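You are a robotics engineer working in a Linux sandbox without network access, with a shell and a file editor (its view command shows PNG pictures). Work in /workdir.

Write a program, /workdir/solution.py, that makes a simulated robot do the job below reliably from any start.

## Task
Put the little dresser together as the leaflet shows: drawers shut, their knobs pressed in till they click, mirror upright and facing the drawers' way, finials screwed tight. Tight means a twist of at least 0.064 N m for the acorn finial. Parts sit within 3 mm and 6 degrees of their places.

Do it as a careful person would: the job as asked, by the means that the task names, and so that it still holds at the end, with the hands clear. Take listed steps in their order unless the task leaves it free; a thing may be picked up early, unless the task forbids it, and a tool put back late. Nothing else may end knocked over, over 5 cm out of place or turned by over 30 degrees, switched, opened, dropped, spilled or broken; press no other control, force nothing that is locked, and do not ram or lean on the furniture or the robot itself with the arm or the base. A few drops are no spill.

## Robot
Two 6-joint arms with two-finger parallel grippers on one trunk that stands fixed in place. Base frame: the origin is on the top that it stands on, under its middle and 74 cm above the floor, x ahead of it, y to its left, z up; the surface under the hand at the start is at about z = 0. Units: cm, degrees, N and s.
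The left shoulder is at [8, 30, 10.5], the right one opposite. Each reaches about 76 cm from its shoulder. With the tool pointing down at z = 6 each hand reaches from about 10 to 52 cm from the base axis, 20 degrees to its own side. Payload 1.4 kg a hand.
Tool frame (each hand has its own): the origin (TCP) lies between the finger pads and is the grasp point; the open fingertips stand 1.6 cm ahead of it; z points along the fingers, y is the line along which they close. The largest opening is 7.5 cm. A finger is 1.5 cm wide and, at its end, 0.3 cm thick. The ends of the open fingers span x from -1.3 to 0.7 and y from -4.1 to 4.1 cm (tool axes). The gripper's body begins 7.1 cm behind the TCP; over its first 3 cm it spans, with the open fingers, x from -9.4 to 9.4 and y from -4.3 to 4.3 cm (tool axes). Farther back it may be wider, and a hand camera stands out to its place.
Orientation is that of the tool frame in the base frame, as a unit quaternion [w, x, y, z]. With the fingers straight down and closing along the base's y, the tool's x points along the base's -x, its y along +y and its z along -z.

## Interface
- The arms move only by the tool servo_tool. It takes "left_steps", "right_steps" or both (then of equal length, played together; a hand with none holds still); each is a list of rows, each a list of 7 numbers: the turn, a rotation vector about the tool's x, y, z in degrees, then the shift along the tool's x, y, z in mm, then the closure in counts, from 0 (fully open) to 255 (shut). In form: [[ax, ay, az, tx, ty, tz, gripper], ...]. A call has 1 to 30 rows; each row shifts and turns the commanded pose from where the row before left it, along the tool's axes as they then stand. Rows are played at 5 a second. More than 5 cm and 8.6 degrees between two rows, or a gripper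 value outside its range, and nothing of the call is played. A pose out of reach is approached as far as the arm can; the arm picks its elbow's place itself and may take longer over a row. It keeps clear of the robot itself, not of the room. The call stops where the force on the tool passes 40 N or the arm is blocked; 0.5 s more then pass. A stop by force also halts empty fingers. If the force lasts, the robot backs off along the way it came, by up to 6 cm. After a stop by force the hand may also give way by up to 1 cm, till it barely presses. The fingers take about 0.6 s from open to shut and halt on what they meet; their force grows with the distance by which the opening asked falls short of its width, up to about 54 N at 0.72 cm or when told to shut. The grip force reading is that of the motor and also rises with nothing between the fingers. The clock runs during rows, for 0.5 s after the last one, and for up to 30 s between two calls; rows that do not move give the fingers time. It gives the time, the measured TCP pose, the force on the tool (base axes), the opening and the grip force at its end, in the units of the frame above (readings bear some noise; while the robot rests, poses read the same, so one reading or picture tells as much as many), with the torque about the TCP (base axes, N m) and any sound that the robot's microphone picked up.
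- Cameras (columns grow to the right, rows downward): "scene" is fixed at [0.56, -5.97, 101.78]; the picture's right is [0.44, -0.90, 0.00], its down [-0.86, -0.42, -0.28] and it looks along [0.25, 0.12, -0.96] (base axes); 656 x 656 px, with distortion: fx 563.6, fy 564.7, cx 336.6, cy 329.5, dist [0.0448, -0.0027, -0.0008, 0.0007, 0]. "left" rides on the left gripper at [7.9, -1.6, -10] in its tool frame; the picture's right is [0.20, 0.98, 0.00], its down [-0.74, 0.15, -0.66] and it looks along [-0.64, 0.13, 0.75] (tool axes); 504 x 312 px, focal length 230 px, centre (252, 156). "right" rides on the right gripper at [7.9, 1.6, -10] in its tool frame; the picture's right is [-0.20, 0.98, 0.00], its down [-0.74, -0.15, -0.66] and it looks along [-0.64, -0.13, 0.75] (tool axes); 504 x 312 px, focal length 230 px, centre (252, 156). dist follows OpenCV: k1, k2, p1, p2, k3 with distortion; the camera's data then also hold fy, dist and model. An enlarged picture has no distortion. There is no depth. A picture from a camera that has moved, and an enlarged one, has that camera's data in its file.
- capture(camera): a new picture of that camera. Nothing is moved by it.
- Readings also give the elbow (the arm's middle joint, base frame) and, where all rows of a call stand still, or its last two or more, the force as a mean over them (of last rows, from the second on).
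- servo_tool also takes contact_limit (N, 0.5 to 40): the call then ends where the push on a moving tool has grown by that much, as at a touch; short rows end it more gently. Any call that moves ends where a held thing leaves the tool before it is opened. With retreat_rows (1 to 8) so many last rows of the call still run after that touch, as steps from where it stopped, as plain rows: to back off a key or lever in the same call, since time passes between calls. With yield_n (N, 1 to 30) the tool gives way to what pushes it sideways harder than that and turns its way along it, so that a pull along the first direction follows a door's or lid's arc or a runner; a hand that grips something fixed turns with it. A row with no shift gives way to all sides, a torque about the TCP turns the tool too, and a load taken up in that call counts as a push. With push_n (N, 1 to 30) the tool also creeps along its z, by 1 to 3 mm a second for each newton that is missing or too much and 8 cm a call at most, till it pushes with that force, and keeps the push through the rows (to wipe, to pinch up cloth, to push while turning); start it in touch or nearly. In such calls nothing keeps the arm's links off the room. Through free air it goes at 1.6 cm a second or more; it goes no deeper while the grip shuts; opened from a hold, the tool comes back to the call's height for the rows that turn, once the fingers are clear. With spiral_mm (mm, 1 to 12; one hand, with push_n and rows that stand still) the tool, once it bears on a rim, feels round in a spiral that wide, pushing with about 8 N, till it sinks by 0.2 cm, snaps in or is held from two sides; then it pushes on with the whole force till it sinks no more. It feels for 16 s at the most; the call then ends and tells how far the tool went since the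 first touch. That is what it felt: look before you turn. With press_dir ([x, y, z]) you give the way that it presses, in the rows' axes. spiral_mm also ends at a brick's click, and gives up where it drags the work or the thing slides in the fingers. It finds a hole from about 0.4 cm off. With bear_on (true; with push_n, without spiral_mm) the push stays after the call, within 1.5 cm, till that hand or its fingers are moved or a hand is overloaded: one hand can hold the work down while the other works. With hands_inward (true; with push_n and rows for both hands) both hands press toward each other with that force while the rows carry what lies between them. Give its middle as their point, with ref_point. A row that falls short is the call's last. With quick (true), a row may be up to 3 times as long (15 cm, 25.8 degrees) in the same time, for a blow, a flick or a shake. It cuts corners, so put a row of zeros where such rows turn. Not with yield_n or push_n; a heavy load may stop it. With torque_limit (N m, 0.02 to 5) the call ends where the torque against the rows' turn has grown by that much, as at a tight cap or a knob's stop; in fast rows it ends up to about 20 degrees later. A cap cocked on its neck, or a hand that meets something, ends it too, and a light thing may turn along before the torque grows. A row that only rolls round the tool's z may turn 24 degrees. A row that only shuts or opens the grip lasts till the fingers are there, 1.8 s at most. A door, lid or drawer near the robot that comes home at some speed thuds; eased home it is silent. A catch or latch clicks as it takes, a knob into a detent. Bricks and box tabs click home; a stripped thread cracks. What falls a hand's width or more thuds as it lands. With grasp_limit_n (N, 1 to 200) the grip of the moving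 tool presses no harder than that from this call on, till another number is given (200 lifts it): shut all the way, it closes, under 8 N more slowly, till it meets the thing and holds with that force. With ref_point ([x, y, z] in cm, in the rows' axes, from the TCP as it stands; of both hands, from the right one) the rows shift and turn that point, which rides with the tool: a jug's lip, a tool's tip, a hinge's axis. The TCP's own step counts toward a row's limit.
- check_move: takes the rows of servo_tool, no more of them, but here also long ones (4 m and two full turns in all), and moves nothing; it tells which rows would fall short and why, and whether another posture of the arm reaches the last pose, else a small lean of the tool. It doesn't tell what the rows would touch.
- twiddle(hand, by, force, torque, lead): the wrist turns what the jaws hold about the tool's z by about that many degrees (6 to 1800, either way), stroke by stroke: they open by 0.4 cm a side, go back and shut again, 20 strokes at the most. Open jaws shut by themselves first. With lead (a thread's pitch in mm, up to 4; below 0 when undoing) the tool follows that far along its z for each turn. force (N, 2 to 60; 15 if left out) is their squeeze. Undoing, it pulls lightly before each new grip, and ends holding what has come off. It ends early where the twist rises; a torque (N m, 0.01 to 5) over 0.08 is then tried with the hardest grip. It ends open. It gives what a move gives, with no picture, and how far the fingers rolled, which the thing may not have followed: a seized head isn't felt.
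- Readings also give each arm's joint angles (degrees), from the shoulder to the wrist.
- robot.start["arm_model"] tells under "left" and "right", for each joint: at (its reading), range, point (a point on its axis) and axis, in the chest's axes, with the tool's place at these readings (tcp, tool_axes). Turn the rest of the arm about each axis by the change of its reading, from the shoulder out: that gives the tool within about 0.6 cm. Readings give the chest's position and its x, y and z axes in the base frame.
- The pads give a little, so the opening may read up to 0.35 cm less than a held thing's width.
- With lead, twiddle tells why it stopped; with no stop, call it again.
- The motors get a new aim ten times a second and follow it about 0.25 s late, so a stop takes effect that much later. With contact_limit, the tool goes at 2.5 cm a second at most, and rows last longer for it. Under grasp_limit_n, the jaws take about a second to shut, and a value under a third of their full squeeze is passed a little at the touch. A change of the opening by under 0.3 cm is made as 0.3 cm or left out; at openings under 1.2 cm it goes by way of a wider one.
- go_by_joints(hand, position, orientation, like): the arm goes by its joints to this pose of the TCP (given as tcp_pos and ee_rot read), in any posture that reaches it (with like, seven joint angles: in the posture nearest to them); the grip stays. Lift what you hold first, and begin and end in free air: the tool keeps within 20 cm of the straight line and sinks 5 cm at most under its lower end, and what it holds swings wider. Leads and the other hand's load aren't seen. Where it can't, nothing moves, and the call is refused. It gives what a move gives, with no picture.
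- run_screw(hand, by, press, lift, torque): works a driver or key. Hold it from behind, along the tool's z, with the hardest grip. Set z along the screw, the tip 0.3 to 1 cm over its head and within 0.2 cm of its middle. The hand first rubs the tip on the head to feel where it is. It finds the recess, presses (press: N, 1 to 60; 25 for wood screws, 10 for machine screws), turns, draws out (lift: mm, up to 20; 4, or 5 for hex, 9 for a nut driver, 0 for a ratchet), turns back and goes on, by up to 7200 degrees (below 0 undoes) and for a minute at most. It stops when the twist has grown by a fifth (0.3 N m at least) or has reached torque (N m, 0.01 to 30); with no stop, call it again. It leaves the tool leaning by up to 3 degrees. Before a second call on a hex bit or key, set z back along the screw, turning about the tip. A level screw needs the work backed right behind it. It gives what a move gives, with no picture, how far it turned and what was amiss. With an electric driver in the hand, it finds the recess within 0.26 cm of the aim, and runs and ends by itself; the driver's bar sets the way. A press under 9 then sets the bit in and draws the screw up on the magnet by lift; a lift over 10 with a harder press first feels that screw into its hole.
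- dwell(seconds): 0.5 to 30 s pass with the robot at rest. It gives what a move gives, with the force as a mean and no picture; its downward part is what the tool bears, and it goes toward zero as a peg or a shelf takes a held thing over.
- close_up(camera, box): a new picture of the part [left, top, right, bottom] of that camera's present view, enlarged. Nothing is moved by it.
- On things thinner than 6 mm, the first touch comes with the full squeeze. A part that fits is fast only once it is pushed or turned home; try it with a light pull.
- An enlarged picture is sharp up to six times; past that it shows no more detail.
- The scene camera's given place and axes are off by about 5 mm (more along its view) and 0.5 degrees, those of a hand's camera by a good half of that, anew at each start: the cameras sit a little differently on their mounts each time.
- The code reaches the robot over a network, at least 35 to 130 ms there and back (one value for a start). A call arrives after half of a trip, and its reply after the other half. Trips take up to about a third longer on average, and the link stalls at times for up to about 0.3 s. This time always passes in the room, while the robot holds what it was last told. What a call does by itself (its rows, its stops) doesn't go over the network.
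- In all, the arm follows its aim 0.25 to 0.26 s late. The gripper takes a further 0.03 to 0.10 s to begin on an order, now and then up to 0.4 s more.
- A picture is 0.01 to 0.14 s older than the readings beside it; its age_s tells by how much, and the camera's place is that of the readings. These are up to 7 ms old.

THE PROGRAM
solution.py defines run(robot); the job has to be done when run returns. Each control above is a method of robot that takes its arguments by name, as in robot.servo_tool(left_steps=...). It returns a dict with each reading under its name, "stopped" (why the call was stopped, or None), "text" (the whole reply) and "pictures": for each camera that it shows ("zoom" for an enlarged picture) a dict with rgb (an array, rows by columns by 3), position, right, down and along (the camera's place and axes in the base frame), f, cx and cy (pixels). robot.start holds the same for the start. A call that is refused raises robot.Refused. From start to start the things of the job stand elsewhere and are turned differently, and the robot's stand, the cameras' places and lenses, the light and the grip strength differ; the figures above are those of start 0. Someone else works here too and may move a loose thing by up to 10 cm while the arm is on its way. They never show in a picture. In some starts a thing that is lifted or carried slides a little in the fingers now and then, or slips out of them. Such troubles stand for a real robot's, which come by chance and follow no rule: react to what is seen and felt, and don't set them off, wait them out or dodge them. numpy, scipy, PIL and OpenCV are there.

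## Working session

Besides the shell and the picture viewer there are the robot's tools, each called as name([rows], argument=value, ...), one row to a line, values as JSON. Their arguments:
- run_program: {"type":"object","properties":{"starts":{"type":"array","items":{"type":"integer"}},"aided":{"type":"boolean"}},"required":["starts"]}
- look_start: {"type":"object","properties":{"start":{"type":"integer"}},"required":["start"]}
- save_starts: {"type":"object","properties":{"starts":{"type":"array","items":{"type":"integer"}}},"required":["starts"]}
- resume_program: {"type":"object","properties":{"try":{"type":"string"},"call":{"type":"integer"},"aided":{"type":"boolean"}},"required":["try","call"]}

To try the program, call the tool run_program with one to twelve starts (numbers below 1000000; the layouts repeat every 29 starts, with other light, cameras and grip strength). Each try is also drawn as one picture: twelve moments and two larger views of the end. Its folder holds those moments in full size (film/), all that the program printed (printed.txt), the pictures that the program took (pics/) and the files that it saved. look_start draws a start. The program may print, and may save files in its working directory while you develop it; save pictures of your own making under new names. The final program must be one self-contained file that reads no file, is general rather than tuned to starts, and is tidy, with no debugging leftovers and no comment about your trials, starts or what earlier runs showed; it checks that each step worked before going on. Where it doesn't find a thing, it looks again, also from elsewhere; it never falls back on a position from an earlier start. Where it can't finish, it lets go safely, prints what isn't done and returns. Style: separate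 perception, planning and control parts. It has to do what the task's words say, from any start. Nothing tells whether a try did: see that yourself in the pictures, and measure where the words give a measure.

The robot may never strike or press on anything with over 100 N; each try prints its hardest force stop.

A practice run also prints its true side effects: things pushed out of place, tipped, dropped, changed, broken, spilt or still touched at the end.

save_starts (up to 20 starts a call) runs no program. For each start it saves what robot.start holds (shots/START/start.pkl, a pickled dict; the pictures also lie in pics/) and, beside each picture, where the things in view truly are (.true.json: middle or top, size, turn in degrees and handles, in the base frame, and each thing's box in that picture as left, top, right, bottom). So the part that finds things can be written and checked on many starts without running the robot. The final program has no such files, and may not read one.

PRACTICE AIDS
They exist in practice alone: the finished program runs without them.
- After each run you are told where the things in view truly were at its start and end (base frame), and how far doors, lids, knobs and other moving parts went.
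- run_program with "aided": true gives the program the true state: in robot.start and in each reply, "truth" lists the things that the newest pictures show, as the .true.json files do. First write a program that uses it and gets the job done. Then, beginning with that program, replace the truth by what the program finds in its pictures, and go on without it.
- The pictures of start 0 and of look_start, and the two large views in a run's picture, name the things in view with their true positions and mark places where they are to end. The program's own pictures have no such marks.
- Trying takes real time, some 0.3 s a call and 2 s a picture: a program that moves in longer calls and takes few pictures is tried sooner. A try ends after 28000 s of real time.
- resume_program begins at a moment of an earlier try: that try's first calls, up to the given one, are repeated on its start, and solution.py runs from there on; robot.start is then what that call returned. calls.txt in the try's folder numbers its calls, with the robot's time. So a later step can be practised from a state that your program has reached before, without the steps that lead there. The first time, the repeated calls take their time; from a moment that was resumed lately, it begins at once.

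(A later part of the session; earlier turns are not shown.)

```bash
cd /workdir; cat src/50_control.py
```

```text
# ======================================================================================================
# Control: moving soft arms exactly
# ======================================================================================================

STIFFNESS = np.radians([80.0, 80.0, 80.0, 10.0, 10.0, 10.0])


class Trouble(Exception):
    """A step did not work."""


class Blocked(Trouble):
    """The robot has cut a move short."""


class Offsets:
    """How far the true joint angles lie from their readings, in a state of posture, travel and push.

    A Gaussian process with shares for the joints' zeros, the arm's footing, bending, play and give under load."""

    ZEROS, BENDING, PLAY, GIVE = np.array([1.5, 1.5, 1.5, 1.5, 1.5, 2.0]), 0.33, 0.13, 0.07
    FOOTING = np.r_[0.65, 0.65, 0.5, np.radians([0.5, 0.5, 0.5])]

    def __init__(self, kinematics):
        self.kinematics, self.samples, self.rest = kinematics, [], np.zeros(6)

    def state(self, joints, travel, push):
        """Rows of joint values: the three given, then what each error of the footing amounts to."""
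        lever = pose(self.kinematics.points[0] - self.kinematics.forward(joints)[:3, 3])
        footing = np.linalg.lstsq(self.kinematics.jacobian(joints), twist_matrix(lever) * self.FOOTING, rcond=1e-3)[0]
        return np.vstack([joints, travel, push, footing.T])

    def _kernel(self, a, b):
        apart = a[:, None, :3] - b[None, :, :3]
        near = np.exp(-0.5 * np.sum((apart[:, :, 0] / (35, 30, 30, 35, 35, 70)) ** 2, 2))
        values = self.ZEROS ** 2 + self.BENDING ** 2 * near[..., None] + self.PLAY ** 2 * np.exp(-np.abs(apart[:, :, 1]) / 1.5)
        values += self.GIVE ** 2 * a[:, None, 2] * b[None, :, 2] * np.exp(-np.abs(apart[:, :, 2]) / 6)
        blocks = np.einsum('abi,ij->aibj', values, np.eye(6)) + np.einsum('aki,bkj->aibj', a[:, 3:], b[:, 3:])
        return blocks.reshape(6 * len(a), 6 * len(b))

    def predict(self, state):
        mean, prior = self.rest - self.GIVE * state[2], self._kernel(state[None], state[None])
        if not self.samples:
            return mean, prior
        cross = self._kernel(state[None], self.states)
        return mean + cross @ self.weights, prior - cross @ self.precision @ cross.T

    def learn(self, state, before, after):
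        """Keeps what a picture added, given the mean and covariance before and after it."""
        (mean, cov), (new_mean, new_cov) = before, after
        information = np.linalg.inv(new_cov) - np.linalg.inv(cov)
        pull = np.linalg.solve(new_cov, new_mean) - np.linalg.solve(cov, mean) + information @ (self.GIVE * state[2])
        fading = np.linalg.inv(np.eye(6) + information * 0.03 ** 2)
        information, pull = fading @ information, fading @ pull
        if self.samples and norm(self.samples[-1][0][:3] - state[:3]) < 0.3:
            _, earlier, earlier_pull = self.samples.pop()
            information, pull = information + earlier, pull + earlier_pull
        self.samples.append((state, information, pull))
        if len(self.samples) > 30:
            postures = np.array([sample[0][0] for sample in self.samples])
            self.samples.pop(int(np.argmin([np.abs(postures[i + 1:] - postures[i]).max(1).min() for i in range(26)])))
        self.states, information = np.array([s[0] for s in self.samples]), block_diag(*[s[1] for s in self.samples])
        gain = np.linalg.inv(np.eye(len(information)) + information @ self._kernel(self.states, self.states))
        self.weights, self.precision = gain @ np.concatenate([s[2] for s in self.samples]), gain @ information
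        self.rest = self.rest + new_mean - self.predict(state)[0]


class Leads:
    """How far a command has to run ahead of each joint: its sag, and its friction in the way that it moves."""

    def __init__(self):
        self.values = np.c_[np.zeros(6), (0.4, 0.75, 0.9, 1.0, 0.8, 0.85)]
        self.cov = np.tile(np.diag([0.5 ** 2, 0.2 ** 2]), (6, 1, 1))

    @property
    def friction(self):
        return self.values[:, 1]

    def lead(self, ways):
        return self.values[:, 0] + self.friction * ways

    def unsettle(self, degrees):
        self.cov[:, 0, 0] += degrees ** 2

    def learn(self, joint, way, lead):
        row = np.array([1.0, way])
        gain = self.cov[joint] @ row / (row @ self.cov[joint] @ row + 0.15 ** 2)
        self.values[joint] += gain * np.clip(lead - row @ self.values[joint], -1.5, 1.5)
        self.cov[joint] -= np.outer(gain, row @ self.cov[joint]) - np.diag([0.05 ** 2, 0.02 ** 2])


class Link:
    """The robot's calls. Every reply brings both hands up to date."""

    def __init__(self, robot):
        self.robot, self.sounds = robot, []
        self.left, self.right = self.hands = [Hand(self, side, robot.start) for side in ('left', 'right')]

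    def call(self, name, **arguments):
        try:
            reply = getattr(self.robot, name)(**arguments)
        except self.robot.Refused as refusal:
            raise Trouble(f'{name} was refused: {refusal}') from refusal
        for hand in self.hands:
            hand.read(reply)
        self.sounds += [word for word in ('click', 'thud', 'crack') if word in str(reply.get('text', '')).lower()]
        return reply

    def picture(self, camera, box=None):
        if box is None:
            return self.call('capture', camera=camera)['pictures'][camera]
        return self.call('close_up', camera=camera, box=[float(side) for side in box])['pictures']['zoom']

    def play(self, commands, **options):
        """Plays lists of commanded postures, one for each hand that moves."""
        aims = {hand: hand.aims(postures) for hand, postures in commands.items()}
        count = max(len(poses) for poses in aims.values())
        for start in range(0, count - 1, 30):
            chunks = {hand: (poses + poses[-1:] * count)[start:min(start + 31, count)] for hand, poses in aims.items()}
            reply = self.call('servo_tool', **{hand.side + '_steps': hand.rows(poses) for hand, poses in chunks.items()}, **options)
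            short = re.search(r'row (\d+): ([^;]*); short by ([\d.]+) cm and ([\d.]+) deg', str(reply.get('text', '')))
            for hand, poses in chunks.items():
                hand.command = poses[-1]
                hand.locate()
                if reply.get('stopped'):
                    hand.aim_anew(hand.kinematics.forward(hand.joints))
                elif short and 'meet' in short[2]:
                    ends = poses[int(short[1]) - 1:int(short[1]) + 1]
                    missing = np.max(np.array(short.groups()[2:], float) / np.maximum(distance(*ends), 1e-3))
                    hand.aim_anew(blend(*ends, 1 - min(missing, 1)))
                elif short:
                    hand.aim_anew(hand.command if np.abs(hand.push).max() < 5 else hand.kinematics.forward(hand.joints))
            if reply.get('stopped') or short and ('meet' in short[2] or float(short[3]) > 1):
                raise Blocked(f'a move was cut short: {reply.get("stopped") or short[2]}')


class Hand:
    """One arm. Postures and poses that it is given are true ones; it allows for its offsets, sag and friction."""

    def __init__(self, link, side, start):
        self.link, self.side = link, side
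        self.kinematics = Kinematics(start['arm_model'][side], np.array(start['chest position']))
        self.offsets, self.leads, self.travel, self.closure = Offsets(self.kinematics), Leads(), np.zeros(6), 0
        self.joints = self.kinematics.from_readings(start[side + '_joint angles'])
        self.node, self.gap, self.load = Node(side + ' hand'), None, None
        self.command, self.bracing = self.kinematics.forward(self.joints), None
        self.read(start)
        self.camera = Node(side + ' camera', inverse(self.command) @ camera_pose(start['pictures'][side]), parent=self.node)
        self.camera.doubt(0.2, 0.3)
        self.body = Body(self.kinematics, self.camera.local[1, 3])

    @property
    def other(self):
        return self.link.right if self is self.link.left else self.link.left

    @property
    def pose(self):
        return self.node.pose

    @property
    def posture(self):
        return self.joints + self.offset

    def read(self, reply):
        if self.side + '_joint angles' not in reply:
            return
        joints = self.kinematics.from_readings(reply[self.side + '_joint angles'])
        gap = float(reply[self.side + '_finger_gap'])
        if gap != self.gap:
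            self.gap, self.node.shape = gap, finger_shape(gap)
        self.travel = self.travel + np.abs(joints - self.joints)
        self.joints = joints
        self.locate()

    @property
    def push(self):
        """By how much each joint's command leads beyond what friction explains."""
        lead = np.nan_to_num(self.kinematics.solve(self.command) - self.joints - self.leads.lead(0))
        return lead - np.clip(lead, -self.leads.friction, self.leads.friction)

    @property
    def state(self):
        return self.offsets.state(self.joints, self.travel, self.push)

    def locate(self):
        self.offset, self.offset_cov = self.offsets.predict(self.state)
        self.node.local = self.kinematics.forward(self.posture)
        jacobian = self._tool_jacobian()
        self.node.cov = jacobian @ self.offset_cov @ jacobian.T

    def distrust(self):
        """Widens the doubt about its pose, until the next reading."""
        self.offset_cov, self.node.cov = 6 * self.offset_cov, 6 * self.node.cov

    def _tool_jacobian(self):
        axes = self.pose[:3, :3].T
        return block_diag(axes, axes) @ self.kinematics.jacobian(self.posture)

    def learn(self, cov):
        """Takes in the pose that a fit has given the hand's node."""
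        back = np.linalg.inv(self._tool_jacobian())
        after = self.offset + back @ difference(self.kinematics.forward(self.posture), self.pose), back @ cov @ back.T
        self.offsets.learn(self.state, (self.offset, self.offset_cov), after)
        self.locate()

    def reach(self, tool):
        """The posture for a pose of the tool, or the nearest that the joints allow."""
        return self.kinematics.nearest([tool], self.offset)[0]

    def spheres(self):
        """The arm with the gripper's body, and the fingers."""
        arm, gripper, fingers, _ = self.body.spheres(self.posture[None], self.gap)
        return np.vstack([arm[0], gripper[0]]), fingers[0]

    def as_read(self):
        """The arm with the gripper's body where the robot takes them to be, and where they are commanded."""
        postures = np.array([self.joints] + [self.kinematics.solve(self.command)] * bool(self.push.any()))
        return np.concatenate(self.body.spheres(postures, self.gap)[:2], 1).reshape(-1, 4)

    def bulk(self):
        """Spheres that fill all of it, with its load."""
        arm, fingers = self.spheres()
        load = moved_beads(self.load.pose[None], self.load.kind.beads)[0, ::3] if self.load else np.zeros((0, 4))
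        return np.vstack([arm, fingers[::2], load])

    def aims(self, postures):
        """Commanded poses, from the present one through some postures, at most a row apart."""
        aims, limits = [self.command], self.kinematics.limits
        for goal in self.kinematics.forward(np.clip(np.atleast_2d(postures), limits[:, 0] + 0.3, limits[:, 1] - 0.3)):
            cm, degrees = distance(aims[-1], goal)
            aims += [blend(aims[-1], goal, share) for share in np.linspace(0, 1, int(max(cm / 4.8, degrees / 8.4)) + 2)[1:]]
        return aims

    def rows(self, aims):
        steps = [difference(a, b) for a, b in zip(aims, aims[1:])]
        return [np.r_[np.degrees(step[3:]), 10 * step[:3]].tolist() + [self.closure] for step in steps]

    def aim_anew(self, command):
        """Gives the command as a whole pose, for the robot has changed it on the way."""
        self.command = command
        self.locate()
        self.leads.unsettle(1.0)
        orientation = np.roll(Rotation.from_matrix(command[:3, :3]).as_quat(), 1)
        with contextlib.suppress(Trouble):
            self.link.call('go_by_joints', hand=self.side, position=command[:3, 3].tolist(), orientation=orientation.tolist())

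    def bending(self, force, point=None):
        """The lead of each joint that makes the tool press with a force (N, base axes) at a point."""
        arm = np.zeros(3) if point is None else point - self.pose[:3, 3]
        return np.degrees(self.kinematics.jacobian(self.posture).T @ np.r_[force, np.cross(arm, force)]) / 100 / STIFFNESS

    def commands(self, postures):
        """Commands that make the joints pass through true postures, and the way that each joint moves."""
        shares = np.linspace(0, 1, len(postures))[:, None]
        moved = np.abs(np.diff(np.vstack([self.posture, postures]), axis=0)).sum(0)
        final = self.offsets.predict(self.offsets.state(postures[-1] - self.offset, self.travel + moved, self.push))[0]
        aims = postures - self.offset - shares * (final - self.offset)
        padded = np.vstack([self.joints, aims, aims[-1]])
        ways = np.clip((padded[2:] - padded[:-2]) / 0.02, -1, 1) * (moved > 0.1)
        ways[-1] = ways[max(len(ways) - 2, 0)]
        staying = np.clip(self.kinematics.solve(self.command), *(self.joints + self.leads.lead(way) for way in (-0.6, 0.6)))
        return np.where(moved > 0.1, aims + self.leads.lead(ways), staying), ways

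    def follow(self, way, pace=1.0, free=True):
        """Goes along a list of postures. A move through free air also teaches the leads."""
        postures = paced(self.kinematics, np.vstack([self.posture, way]), pace)
        commands, ways = self.commands(postures)
        start, wanted = self.joints, postures[-1] - self.posture
        self.link.play({self: np.vstack([commands, commands[-1]])})
        if free and np.abs(self.push).max() > 3.5:
            self.aim_anew(self.kinematics.forward(self.joints + self.leads.lead(0)))
            raise Blocked(f'something holds the {self.side} arm back')
        if free:
            self.leads.unsettle(min(0.4, 0.1 + 0.01 * norm(self.joints - start)))
            steady = np.all(ways[-4:] * ways[-1] > 0.5, 0) & (np.abs(wanted) > 0.1)
            for joint in np.flatnonzero(steady):
                self.leads.learn(joint, np.sign(ways[-1, joint]), commands[-1, joint] - self.joints[joint])

    def line(self, *tools):
        """Postures along straight lines through tool poses."""
        line = [self.pose]
        for tool in tools:
            cm, degrees = distance(line[-1], tool)
            line += [blend(line[-1], tool, share) for share in np.linspace(0, 1, int(max(cm, degrees / 4)) + 2)[1:]]
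        way = self.kinematics.nearest(line[1:], self.offset)
        if not np.isfinite(way).all() or distance(self.kinematics.forward(way[-1]), tools[-1])[0] > 1.5:
            raise Trouble('a pose is out of reach')
        return way

    def glide(self, *tools, pace=0.25, free=True):
        self.follow(self.line(*tools), pace, free)

    def settle(self, tool, point=None, tolerance=0.08, tries=4):
        """Glides to a pose, and again while a point that rides with the tool (base frame, as it will lie) is off."""
        local = np.zeros(3) if point is None else apply(inverse(tool), point)
        for _ in range(tries):
            if norm(apply(self.pose, local) - apply(tool, local)) < tolerance and distance(self.pose, tool)[1] < 1.2:
                break
            self.glide(tool)

    def pressing(self, tool, force, point, sway=0.0, rows=8, since=0.0):
        """Commands that go to a pose while a force at a point grows from the share since. Sway circles it sideways."""
        shares = np.linspace(0, 1, rows + 1)[1:]
        across = unit(np.cross(force, (0.8, 0.1, 0.6)))
        angles, radii = np.arange(rows) * np.radians(55), sway * np.minimum(np.minimum(3 * shares, 6 * (1 - shares)), 1)
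        circle = radii[:, None] * (np.outer(np.cos(angles), across) + np.outer(np.sin(angles), np.cross(unit(force), across)))
        tools = [pose(aside) @ blend(self.pose, tool, min(2 * share, 1)) for aside, share in zip(circle, shares)]
        return self.commands(self.kinematics.solve(tools))[0] + np.outer(since + (1 - since) * shares, self.bending(force, point))

    def press(self, *arguments, **options):
        commands = self.pressing(*arguments, **options)
        self.link.play({self: np.vstack([commands, commands[-1]])})

    def easing(self):
        """Commands that take the push off every joint."""
        now, slack = self.kinematics.solve(self.command), self.joints + self.leads.lead(0)
        return np.linspace(now, slack, int(np.abs(slack - now).max() / 2.5) + 3)[1:]

    def relax(self):
        self.link.play({self: self.easing()})

    def set_gap(self, gap, force=None):
        """Opens or shuts the fingers, pressing no harder than force."""
        self.closure = int(np.clip(round((1 - (gap + 0.04) / OPEN) * 255), 0, 255)) if gap > 0 else 255
        options = {} if force is None else {'grasp_limit_n': force}
        self.link.play({self: [self.kinematics.solve(self.command)] * 2}, **options)
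```

```bash
cd /workdir; cat src/55_skills.py; cat dev/harness.py dev/build.py dev/skip.py
```

```text
class Worker:
    """Moves that need both the eyes and the hands: going, looking, taking and putting in."""

    def __init__(self, robot):
        self.link = Link(robot)
        self.bench = Bench(self.link)
        self.planner = Planner(self.bench)

    def travel(self, hand, goal, insist=True):
        """Goes round everything to a posture. If need be, the other arm makes way."""
        self.unbrace(hand)
        for margin, yielding in ((1.5, False), (1.5, True), (0.8, False)):
            if yielding and not (insist and not hand.other.load and self.rest(hand.other)):
                continue
            way = self.planner.room(hand).path(hand.posture, goal, margin)
            if way is not None:
                with contextlib.suppress(Blocked):
                    return hand.follow(way[1:], 0.8)
        raise Trouble(f'the {hand.side} arm found no free way')

    def rest(self, hand):
        """Draws an arm back over its own base. Tells whether it had to move."""
        self.unbrace(hand)
        if np.abs(hand.posture - REST).max() < 5:
            return False
        self.travel(hand, REST, insist=False)
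        return True

    def make_way(self, hand, tools):
        """Sends the other arm to rest unless it is well clear of where a hand is to work."""
        joints = hand.kinematics.solve(np.array(tools))
        if bead_gaps(np.concatenate(hand.body.spheres(joints, hand.gap)[:3], 1), hand.other.bulk()).min() < 4:
            self.rest(hand.other)

    def watch(self, hand, points, **wishes):
        """Takes a hand's camera to where it sees some points. Tells whether there is such a place."""
        goal = self.planner.vantage(hand, points, **wishes)
        if goal is not None and np.abs(goal - hand.posture).max() > 0.2:
            self.travel(hand, goal, insist=False)
        return goal is not None

    def look(self, hands, subjects, points=None, wide=True, doubt=1.0):
        """Measures some parts in new pictures. Tells whether all of them were seen."""
        views = [self.bench.view(hand) for hand in hands if wide]
        views += [view for view in (self.bench.close_view(hand, points) for hand in hands if points is not None) if view]
        for part in subjects:
            part.loosen(doubt)
        return bool(views) and len(self.bench.measure(views, subjects)) == len(subjects)

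    def take(self, part, choice, force=30):
        """Closes a hand on a part, looking at it on the way in."""
        hand, grip = choice.hand, choice.grip
        part.place(choice.start)
        planned = part.pose
        self.make_way(hand, [planned @ grip.tool])
        hand.set_gap(grip.width + self.planner.SPARE)
        back = self.planner.room(hand).retreat(hand.kinematics.solve(planned @ grip.tool), 3.5)
        self.travel(hand, hand.reach(pose(back) @ planned @ grip.tool))
        for first in (True, False):
            near = apply(part.pose, grip.point + 2.2 * np.array(list(itertools.product((-1, 1), repeat=3))))
            if not self.look([hand], [part], near if not first or part.kind.turned else None, first, 1.0 if first else 0.4):
                part.known = False
                raise Trouble(f'the {part.name} is not where it was')
            if first:
                hand.glide(pose(unit(back) * max(norm(back) - 1.6, 1.9)) @ part.pose @ grip.tool)
        hand.settle(part.pose @ grip.tool, tolerance=0.15 if part.kind.turned else 0.2, tries=2)
        for rise in (0.1, 0.2, 0.3):
            if box_gaps(moved_beads(hand.pose[None], finger_beads(grip.width)), self.planner.obstacles([part]))[0] < 0.1:
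                hand.glide(shift(z=rise) @ part.pose @ grip.tool)
        hand.set_gap(0, force)
        if not -0.55 < hand.gap - grip.width < 0.3:
            self.let_go(hand, grip.width)
            raise Trouble(f'the fingers missed the {part.name}')
        held = inverse(hand.pose) @ part.pose
        axis, point = held[:3, :3] @ grip.axis, apply(held, grip.point)
        held = shift(y=-point[1]) @ turn_about(point, np.cross(axis, EY), angle_between(axis, EY)) @ held
        part.ride(hand.node, hand.pose @ held, ((0.2, 0.08, 0.2), (1.5, 3.0, 1.5)), inverse(held))
        hand.load = part

    def let_go(self, hand, width=None, retreat=None):
        """Opens the fingers a little and draws them off whatever they held, through some poses if given."""
        part, hand.load = hand.load, None
        if part and part.parent is hand.node:
            part.lay(self.bench.resting(part))
        hand.relax()
        hand.set_gap(min((width or hand.gap + 0.2) + self.planner.SPARE, OPEN))
        hand.glide(*retreat or [pose(self.planner.room(hand).retreat(hand.posture, 2.0)) @ hand.pose], pace=0.4)

    def move(self, part, choice):
        """Takes a part and sets it down elsewhere."""
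        if choice is None:
            raise Trouble(f'the {part.name} cannot be brought into reach')
        hand = choice.hand
        self.take(part, choice)
        hand.glide(shift(z=LIFT) @ hand.pose, pace=0.3)
        self.make_way(hand, [choice.end @ inverse(part.local)])
        self.travel(hand, hand.reach(shift(z=2.5) @ choice.end @ inverse(part.local)))
        if not self.look([hand], [part], part.corners):
            raise Trouble(f'the {part.name} has left the hand')
        hand.settle(shift(z=0.5) @ choice.end @ inverse(part.local), tolerance=0.12)
        hand.glide(shift(z=-0.05) @ choice.end @ inverse(part.local), pace=0.08, free=False)
        part.lay(choice.end)
        self.let_go(hand)

    def fetch(self, seat, hands, hover, until, liking=None, grip=30):
        """Takes a part and carries it to its line, hover short of the seat, in a grip that lets it go in as far as until."""
        part = seat.part
        ends = [seat.pose(hover), seat.pose(until)]
        choice = self.planner.choose(part, ends, hands, liking=liking)
        if choice is None:
            self.move(part, self.planner.station(part, ends, hands))
            choice = self.planner.choose(part, ends, hands, liking=liking)
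        if choice is None:
            raise Trouble(f'no grip suits the {part.name}')
        hand = choice.hand
        seat.local = seat.local @ inverse(seat.pose(until)) @ choice.end
        self.take(part, choice, grip)
        if seat.cornered:
            self.planner.pick_corner(hand, seat)
        hand.glide(shift(z=LIFT) @ hand.pose, pace=0.3)
        self.make_way(hand, [self.tool_for(seat, short) for short in (hover, until)])
        self.travel(hand, hand.reach(self.tool_for(seat, hover)))
        return hand

    @staticmethod
    def tool_for(seat, short):
        return seat.pose(short) @ inverse(seat.part.local)

    @staticmethod
    def swept(hand, tools, gap):
        """Spheres that fill an arm at some poses of its tool: as they lie, and as the robot reads them."""
        joints = hand.kinematics.nearest(tools, hand.offset)
        return [np.concatenate(hand.body.spheres(postures, gap)[:parts], 1).reshape(-1, 4)
                for postures, parts in ((joints, 3), (joints - hand.offset, 2))]

    def watch_entry(self, hand, seat, until, toward):
        """Brings the other hand's camera to where it sees the part enter, from another side."""
        frames = seat.offered(seat.depth + 0.6), seat.pose(until)
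        ahead = self.swept(hand, [frame @ inverse(seat.part.local) for frame in frames], hand.gap + 1.5)
        self.watch(hand.other, seat.landmarks(), spheres=ahead, across=seat.entry - hand.camera.pose[:3, 3], toward=toward)

    def brace(self, hand, seat, spheres, force):
        """Holds the chest down behind a seat with a hand's shut fingers."""
        self.unbrace(hand)
        if hand.gap > 0.2:
            hand.set_gap(0, 15)
        goal = self.planner.brace(hand, seat, spheres)
        if goal is None:
            raise Trouble('there is no room to hold the chest down')
        local = inverse(self.bench.chest.pose) @ hand.kinematics.forward(goal)
        self.travel(hand, hand.reach(shift(z=2.0) @ self.bench.chest.pose @ local), insist=False)
        self.look([hand], [self.bench.chest])
        hand.bracing = self.bench.chest.pose @ local
        hand.glide(hand.bracing, pace=0.12, free=False)
        hand.press(hand.bracing, -force * EZ, apply(hand.bracing, FINGERTIP))

    @staticmethod
    def unbrace(hand):
        if hand.bracing is not None:
            hand.bracing = None
            hand.relax()
            hand.glide(shift(z=2.0) @ hand.pose, pace=0.3)

    def check(self, seat, first=False):
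        """Measures a part against its seat with both hands' cameras."""
        subjects = [seat.part] + [node for node in seat.base.chain() if node is not self.bench.board]
        if not self.look(self.link.hands, subjects, seat.landmarks(1.2), first, 1.0 if first else 0.5):
            raise Trouble(f'the {seat.part.name} or its seat is not where it was')

    def line_up(self, hand, seat, short, tolerance=0.1):
        """Brings a held part onto its line."""
        for _ in range(3):
            aim = seat.offered(short)
            hand.settle(aim @ inverse(seat.part.local), apply(aim, seat.mouth), tolerance, 3)
            self.check(seat)
            aim = seat.offered(short)
            miss = apply(aim, seat.mouth) - apply(seat.part.pose, seat.mouth)
            if norm(np.cross(miss, seat.way_in)) < 1.3 * tolerance and norm(miss) < 0.25 and seat.part.angle_to(aim) < 2:
                break

    def enter(self, hand, seat, force):
        """Lets a held part find its opening, with a light push that sways more and more."""
        self.check(seat, first=True)
        for _ in range(5):
            self.line_up(hand, seat, seat.depth + 0.35 + 0.2 * seat.cornered)
            hand.glide(seat.offered(seat.depth - 0.2) @ inverse(seat.part.local), pace=0.06, free=False)
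            if seat.cornered:
                drawing = seat.way_in - 0.3 * seat.pose()[:3, :3] @ unit(seat.offset)
                hand.press(seat.offered(seat.depth - 0.3, -1) @ inverse(seat.part.local), force * drawing, seat.entry, 0, 12, 0.5)
                self.check(seat)
            for index, sway in enumerate((0.15, 0.35, 0.6)):
                hand.press(self.tool_for(seat, seat.depth - seat.catch - 0.2), force * seat.way_in, seat.entry, sway, 14,
                           min(index + seat.cornered, 1))
                if seat.short() < seat.depth - seat.catch - 0.1:
                    break
            self.check(seat)
            hand.relax()
            if seat.short() < seat.depth - seat.catch:
                return
        raise Trouble(f'the {seat.part.name} would not go in')

    def push_home(self, hand, seat, forces):
        """Pushes a held part on, harder and harder, until it is seen in its place."""
        hand.glide(self.tool_for(seat, 0), pace=0.08, free=False)
        before = 0
        for force in forces:
            hand.press(self.tool_for(seat, -0.05), force * seat.way_in, seat.entry, 0.15, 10, before / force)
            before = force
            self.check(seat)
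            if seat.short() < 0.1:
                break
        hand.relax()
        if seat.short() > 0.25:
            raise Trouble(f'the {seat.part.name} would not go home')

    def leave(self, hand, seat, retreat=None):
        """Lets go of a part in its seat."""
        seat.part.ride(seat.base, seat.pose(max(seat.short(), 0)), seat.play, pose(seat.mouth))
        self.let_go(hand, retreat=retreat)


# ---------------------------------------------------------------- development harness
import pickle, io, base64, time, traceback, zlib
np.set_printoptions(precision=2, suppress=True, linewidth=200)
KINDS = {k.name: k for k in (BOARD, CHEST, DRAWER, KNOB, RAIL, POST, MIRROR, FINIAL)}
DEV = dict(calls=0, pics=0, t=0.0, n=0, log=open('log.txt', 'w') if 'OFFLINE' not in globals() else None, cpu=time.process_time())
CLASSES = {c.__name__: c for c in list(globals().values()) if isinstance(c, type) and c.__module__ == Job.__module__}

def log(*a, show=False):
    s = '[%d %.0fs] ' % (DEV['calls'], DEV['t']) + ' '.join(str(x) for x in a)
    if DEV['log']: DEV['log'].write(s + '\n'); DEV['log'].flush()
    if show or DEV.get('verbose'): print(s)

def dumps(obj, job):
    ids = {id(job.link.robot): ('robot',), id(job.bench.start): ('start',)}
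    for n, k in KINDS.items(): ids[id(k)] = ('kind', n); ids[id(k.shape)] = ('shape', n)
    for n, c in CLASSES.items(): ids[id(c)] = ('class', n)
    for h in job.link.hands: ids[id(h.node.shape)] = ('fingers', h.gap)
    class P(pickle.Pickler):
        def persistent_id(self, o): return ids.get(id(o))
    f = io.BytesIO(); P(f).dump(obj); return f.getvalue()

def loads(data, robot, start):
    class U(pickle.Unpickler):
        def persistent_load(self, p):
            return {'robot': lambda: robot, 'start': lambda: start, 'kind': lambda: KINDS[p[1]], 'shape': lambda: KINDS[p[1]].shape,
                    'class': lambda: CLASSES[p[1]], 'fingers': lambda: finger_shape(p[1])}[p[0]]()
    return U(io.BytesIO(data)).load()

View.__getstate__ = lambda self: {k: v for k, v in self.__dict__.items() if k not in ('rgb', 'looks')}
def around(cls, name):
    def deco(f):
        old = getattr(cls, name); setattr(cls, name, lambda self, *a, **k: f(old, self, *a, **k))
    return deco

@around(View, '__init__')
def _(old, self, picture, *a, **k):
    old(self, picture, *a, **k); self.meta = {k: v for k, v in picture.items() if k != 'rgb'}

@around(Link, 'call')
def _(old, self, name, **k):
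    r = old(self, name, **k); DEV['calls'] += 1; DEV['t'] = r.get('t', DEV['t'])
    if name in ('capture', 'close_up'):
        DEV['pics'] += 1; key = k['camera'] if name == 'capture' else 'zoom'
        r['pictures'][key]['file'] = '%03d_%s' % (DEV['calls'], key)
        cv2.imwrite('p%s.png' % r['pictures'][key]['file'], np.ascontiguousarray(r['pictures'][key]['rgb'][..., ::-1]), [cv2.IMWRITE_PNG_COMPRESSION, 1])
    else:
        DEV['reply'] = r
        extra = [l for l in str(r.get('text', '')).split('\n') if not l.startswith(('left_', 'right_', 't:', 'chest '))]
        extra = [l for l in extra if l.strip() and 'joints allow a turn' not in l]
        if extra or r.get('stopped'): log('REPLY', extra, r.get('stopped'), [a for a in r if not a.startswith(('left', 'right', 'chest')) and a not in ('t', 'text', 'stopped', 'pictures')])
    if r.get('truth'): DEV['truth'] = r['truth']
    return r

@around(Bench, 'measure')
def _(old, self, views, subjects=()):
    job = DEV['job']
    if DEV['log'] and DEV.get('dump', True):
        DEV['n'] += 1; open('m%04d.pkl' % DEV['calls'], 'wb').write(dumps((job, views, list(subjects)), job))
    before = [n.pose for n in list(subjects) + [h.node for h in self.link.hands]]; t = time.process_time()
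    r = old(self, views, subjects); fit = self.last_fit
    log('  measure', len(views), ' '.join('%s ev %.2f/%d mv %.2f/%.1f' % (p.name, *fit.evidence(p), *distance(b, p.pose)) + ('' if p in r else ' ABSENT') for p, b in zip(subjects, before)),
        'hands', ' '.join('%.2f/%.1f' % distance(b, h.pose) for b, h in zip(before[-2:], self.link.hands)), 'cpu %.1f' % (time.process_time() - t))
    return r

@around(Hand, 'aims')
def _(old, self, postures):
    slack = self.kinematics.slack(np.atleast_2d(postures))
    if slack.min() < 2.5: log('  near limit', self.side, np.atleast_2d(postures)[slack.argmin()].round(1))
    return old(self, postures)

@around(Hand, 'aim_anew')
def _(old, self, command):
    b = self.push
    try: old(self, command)
    finally: log('  AIM ANEW', self.side, b, '->', self.push)

@around(Hand, 'glide')
def _(old, self, *tools, **k):
    q = self.posture; old(self, *tools, **k); goal = self.kinematics.solve(tools[-1])
    log('  glide', self.side, 'want', goal - q, 'left', goal - self.posture, 'err', tools[-1][:3, 3] - self.pose[:3, 3])

@around(Hand, 'press')
def _(old, self, tool, force, point, *a, **k):
    local = apply(inverse(self.pose), point); old(self, tool, force, point, *a, **k)
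    log('  press', self.side, force.round(1), a, 'moved', apply(self.pose, local) - point, 'turned', np.degrees(rotvec(self.pose @ inverse(tool))).round(1))

@around(Hand, 'set_gap')
def _(old, self, gap, force=None):
    old(self, gap, force); log('  gap', self.side, gap, force, '->', self.gap, DEV['reply'].get(self.side + '_grasp_force'))

@around(Worker, 'travel')
def _(old, self, hand, goal, *a, **k):
    t = time.process_time(); old(self, hand, goal, *a, **k)
    log(' travel', hand.side, 'to', hand.pose[:3, 3], 'q', goal.round(0), 'left', goal - hand.posture, 'cpu %.1f' % (time.process_time() - t))

@around(Worker, 'take')
def _(old, self, part, choice, *a, **k):
    tool = choice.start @ choice.grip.tool
    log('take', part.name, choice.hand.side, 'z', tool[:3, 2], 'x', tool[:3, 0], 'depth', apply(inverse(choice.grip.tool), choice.grip.point)[2].round(2), 'score %.2f' % choice.score)
    return old(self, part, choice, *a, **k)

@around(Worker, 'check')
def _(old, self, seat, *a, **k):
    try: return old(self, seat, *a, **k)
    finally: log(' check', seat.part.name, 'in %.2f' % (seat.depth - seat.short()), 'aside', seat.base.pose[:3, :3].T @ seat.aside(), 'turn', np.degrees(difference(seat.pose(), seat.part.pose)[3:]).round(1))

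def run(robot):
    if globals().get('RESUME'):
        job, first, DEV['t'], start = loads(zlib.decompress(base64.b64decode(RESUME)), robot, None)
        job.bench.start = {k: dict(v, rgb=np.zeros(v['shape'], np.uint8)) for k, v in start.items()}
        DEV['calls'] = RESUME_CALL
    else:
        job, first = Job(robot), 0
    DEV['job'] = job
    start = {k: dict({a: b for a, b in v.items() if a != 'rgb'}, shape=v['rgb'].shape) for k, v in job.bench.start.items()}
    for k, v in job.bench.start.items(): v['file'] = '000_' + k
    wall = time.time()
    for index, (name, step) in list(enumerate(job.steps()))[first:]:
        if DEV['log']: open('state_%s_%d.pkl' % (name, DEV['calls']), 'wb').write(dumps((job, index, DEV['t'], start), job))
        log('==', name)
        try: job.attempt(name, step) if hasattr(job, 'attempt') else step()
        except Exception as e:
            log('FAILED', name, repr(e), show=True); log(traceback.format_exc(), show=not isinstance(e, Trouble)); break
        if name == globals().get('LAST'):
            if DEV['log']: open('state_end_%d.pkl' % DEV['calls'], 'wb').write(dumps((job, index + 1, DEV['t'], start), job))
            break
    log('end pics', DEV['pics'], 'cpu %.0f' % (time.process_time() - DEV['cpu']), 'wall %.0f' % (time.time() - wall), show=True)
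import sys,glob,base64,zlib,re
# usage: build.py final | [last=STEP] [resume=runs/X/state_name_call.pkl] [extra.py ...]
t=''.join(open(f).read() for f in sorted(glob.glob('/workdir/src/*.py')))
if 'final' not in sys.argv:
    t+=open('/workdir/dev/harness.py').read()
    for a in sys.argv[1:]:
        if a.startswith('last='): t+='\nLAST=%r\n'%a[5:]
        elif a.startswith('resume='):
            f=glob.glob(a[7:]+'*')[0]; c=int(re.findall(r'(\d+)\.pkl',f)[0]); print(f,'call',c)
            t+='\nRESUME=%r\nRESUME_CALL=%d\n'%(base64.b64encode(zlib.compress(open(f,'rb').read())).decode(),c)
        else: t+='\n'+open(a).read()
open('/workdir/solution.py','w').write(t.rstrip('\n')+'\n'); compile(t,'solution.py','exec')
_steps=Job.steps
def steps(self):
    def wrap_(name,step):
        def f():
            if name.startswith(('drawer','knob')) and self.bench.board.pose[0,3]<32.5: return
            step()
        return f
    return [(n,wrap_(n,s)) for n,s in _steps(self)]
Job.steps=steps
```

```bash
cd /workdir; cat dev/lg.sh; dev/lg.sh 024_start5 149 260 'measure' | cut -c1-230 | head -80
```

```text
#!/bin/bash
# lg.sh RUN FROMCALL TOCALL [grep -v pattern]
awk -v a=$2 -v b=$3 '/^\[/{n=substr($1,2)+0; if(n>=a&&n<=b)print}' /workdir/runs/$1/log.txt | grep -v "${4:-zzzz}" | sed 's/  */ /g; s/\[ /[/g; s/ \]/]/g' | cut -c1-${5:-190}
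[149 233s] glide right want [0. -0.44 -3.89 4.33 0. -0.] left [-0.1 -0.36 0.07 -0.45 -0.1 0.02] err [0.18 -0.01 0.26]
[149 233s] == knob0
[149 233s] take knob left z [0.77 -0.02 -0.64] x [-0.64 0.02 -0.77] depth 1.25 score 7.51
[150 235s] gap left 3.4 None -> 3.4 0.0
[152 244s] travel left to [30.79 31.44 5.69] q [7. -40. 68. -78. -6. -5.] left [0.23 1.44 -0.35 -0.51 -0.38 0.31] cpu 0.1
[155 248s] glide left want [-0.12 9.25 -1.45 -5.76 -0.59 -0.66] left [-0.48 -1.49 -0.22 0.13 0.48 0.27] err [0.23 -0.08 0.73]
[157 250s] glide left want [-1.14 5.29 -0.58 -6.17 1.32 0.75] left [0.18 0.15 0.06 0.1 -0.41 -0.38] err [-0.08 -0.01 -0.13]
[158 251s] glide left want [0.18 0.15 0.06 0.1 -0.41 -0.38] left [-0.13 -0.26 0.05 0.01 -0.23 -0.28] err [0.01 -0.11 0.08]
[159 252s] gap left 0 54 -> 1.96 58.3
[160 255s] glide left want [0. -4.15 -5.9 10.05 -0. -0.] left [-0.6 -0.63 -2.79 -4.25 -0.41 0.11] err [2.98 -0.11 3.08]
[162 265s] REPLY ['left hand out of reach, approached as far as the arm can: row 14 (row 14: the arm would meet the other arm; short by 2.1 cm and 3.0 degrees)'] None []
[163 266s] AIM ANEW left [-6.95 12.01 19.1 -4.87 0.89 10.63] -> [-0.08 0. 1.66 0.97 0.72 0.03]
[165 278s] travel right to [27.24 -30.2 19.02] q [0. -28. 22. -24. 0. 0.] left [0.58 0.71 -1.05 0.23 -0.14 -0.38] cpu 0.5
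[166 281s] travel left to [23.08 -5.74 6.42] q [-78. 17. 18. -50. 47. 69.] left [-0.39 0.76 0.86 1.66 0.78 1.28] cpu 0.9
[167 286s] travel right to [32.77 -5.52 11.6] q [38. 23. -12. -18. 13. 18.] left [-0.11 -0.31 0.31 -0.19 -0.21 0.8] cpu 0.0
[169 289s] glide right want [1.39 -1.6 6.62 -4.52 0.58 1.66] left [0.56 0.06 0.51 0.21 0.14 -0.27] err [-0.53 0.11 -0.23]
[170 292s] press right [-0. -0. -14.] () moved [0.09 -0.05 -0.01] turned [0.2 -1.1 -0.3]
[174 292s] check knob in -1.32 aside [0.75 -0. 0.55] turn [-0.6 1.6 -1.3]
[175 294s] glide left want [1.11 -0.42 2.94 -4.06 1.19 -3.24] left [0.65 -0.3 0.65 -0.71 0.62 -1.28] err [0.54 0.43 0.03]
[176 296s] glide left want [0.65 -0.3 0.65 -0.71 0.62 -1.28] left [0.66 0.13 0.01 0.32 0.61 -0.22] err [0.52 0.42 -0.02]
[177 297s] glide left want [0.66 0.13 0.01 0.32 0.61 -0.22] left [0.66 -0.07 0.01 0.23 0.62 -0.11] err [0.53 0.36 0.12]
[179 297s] check knob in -0.84 aside [0.43 -0. -0.21] turn [0.7 0.1 -0.6]
[180 299s] glide left want [0.77 -0.1 -0.32 0.73 0.23 -0.28] left [0.58 0. -0.13 0.56 0.65 0.25] err [0.48 0.36 0.11]
[181 300s] glide left want [0.58 0. -0.13 0.56 0.65 0.25] left [0.47 0. -0.03 0.56 0.76 0.17] err [0.42 0.4 0.08]
[182 301s] glide left want [0.47 0. -0.03 0.56 0.76 0.17] left [0.36 0.1 -0.03 0.35 0.87 -0.33] err [0.4 0.36 0.05]
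[184 301s] check knob in -0.73 aside [0.38 -0. -0.23] turn [0.4 1.1 -0.6]
[185 303s] glide left want [0.22 -0.2 0.3 -0.08 1.18 -0.4] left [0.22 -0.21 0.21 -0.19 1.25 -0.32] err [0.42 0.26 0.24]
[186 305s] glide left want [0.22 -0.21 0.21 -0.19 1.25 -0.32] left [0.11 -0.1 0.21 -0.42 1.25 -0.32] err [0.37 0.15 0.19]
[187 306s] glide left want [0.11 -0.1 0.21 -0.42 1.25 -0.32] left [0.11 0.01 0.01 -0.01 1.25 0.2] err [0.35 0.16 0.18]
[189 306s] check knob in -0.73 aside [0.23 -0. -0.27] turn [0.4 1.3 -0.2]
[190 309s] glide left want [0.97 -0.07 0.3 -1.43 1.01 -1.39] left [1.04 0.04 0. -0.88 1.15 0.02] err [0.97 0.16 0.24]
[191 312s] press left [2. -0.1 -0.] (0.15, 14, np.int64(0)) moved [0.1 0.06 -0.07] turned [0.7 1.3 -1.4]
[192 316s] press left [2. -0.1 -0.] (0.35, 14, np.int64(1)) moved [0.7 0.01 0.13] turned [-0.1 1.1 -0.3]
[193 320s] press left [2. -0.1 -0.] (0.6, 14, 1) moved [0.04 0.19 0.07] turned [-0.5 0.7 -0.1]
[195 320s] check knob in 0.28 aside [-0.34 -0. -0.35] turn [0.6 0.5 -0.4]
[199 324s] check knob in 0.25 aside [-0.32 -0. -0.34] turn [0.8 0.7 0.8]
[199 324s] force 5 [] [-13.3, 2.1, 3.0] [1.1, -0.9, 14.2]
[202 327s] check knob in 0.56 aside [-0.38 -0. -0.29] turn [-0.2 0.7 0.7]
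[202 327s] force 8 [] [-10.8, 0.0, -0.3] [3.2, -1.3, 15.0]
[205 330s] check knob in 1.16 aside [-0.76 0. -0.29] turn [-1.9 0.5 0.9]
[205 330s] force 11 [] [-11.2, 1.6, 1.2] [7.8, 3.0, 16.4]
[208 333s] check knob in 2.57 aside [-0.77 0. 0.08] turn [-2.7 -2.2 0.2]
[208 333s] force 14 [] [-12.2, -4.6, -0.9] [5.8, 0.4, 15.8]
[209 335s] REPLY ['left hand out of reach, approached as far as the arm can: row 1 (row 1: the arm would meet the other arm; short by 2.0 cm and 3.0 degrees)', 'right hand out of reach, appr
[209 335s] AIM ANEW left [2.11 0. -0.54 -3.74 7.72 0.03] -> [1.04 0. 0. -3.16 5.89 0.]
[209 335s] AIM ANEW right [1.49 3.04 3.19 5.91 1.96 -1.22] -> [0.88 2.82 2.83 4.73 0. 0.]
[209 335s] FAILED knob0 Blocked('a move was cut short: the arm would meet the other arm')
[209 335s] Traceback (most recent call last):
[209 335s] end pics 81 cpu 28 wall 714
```

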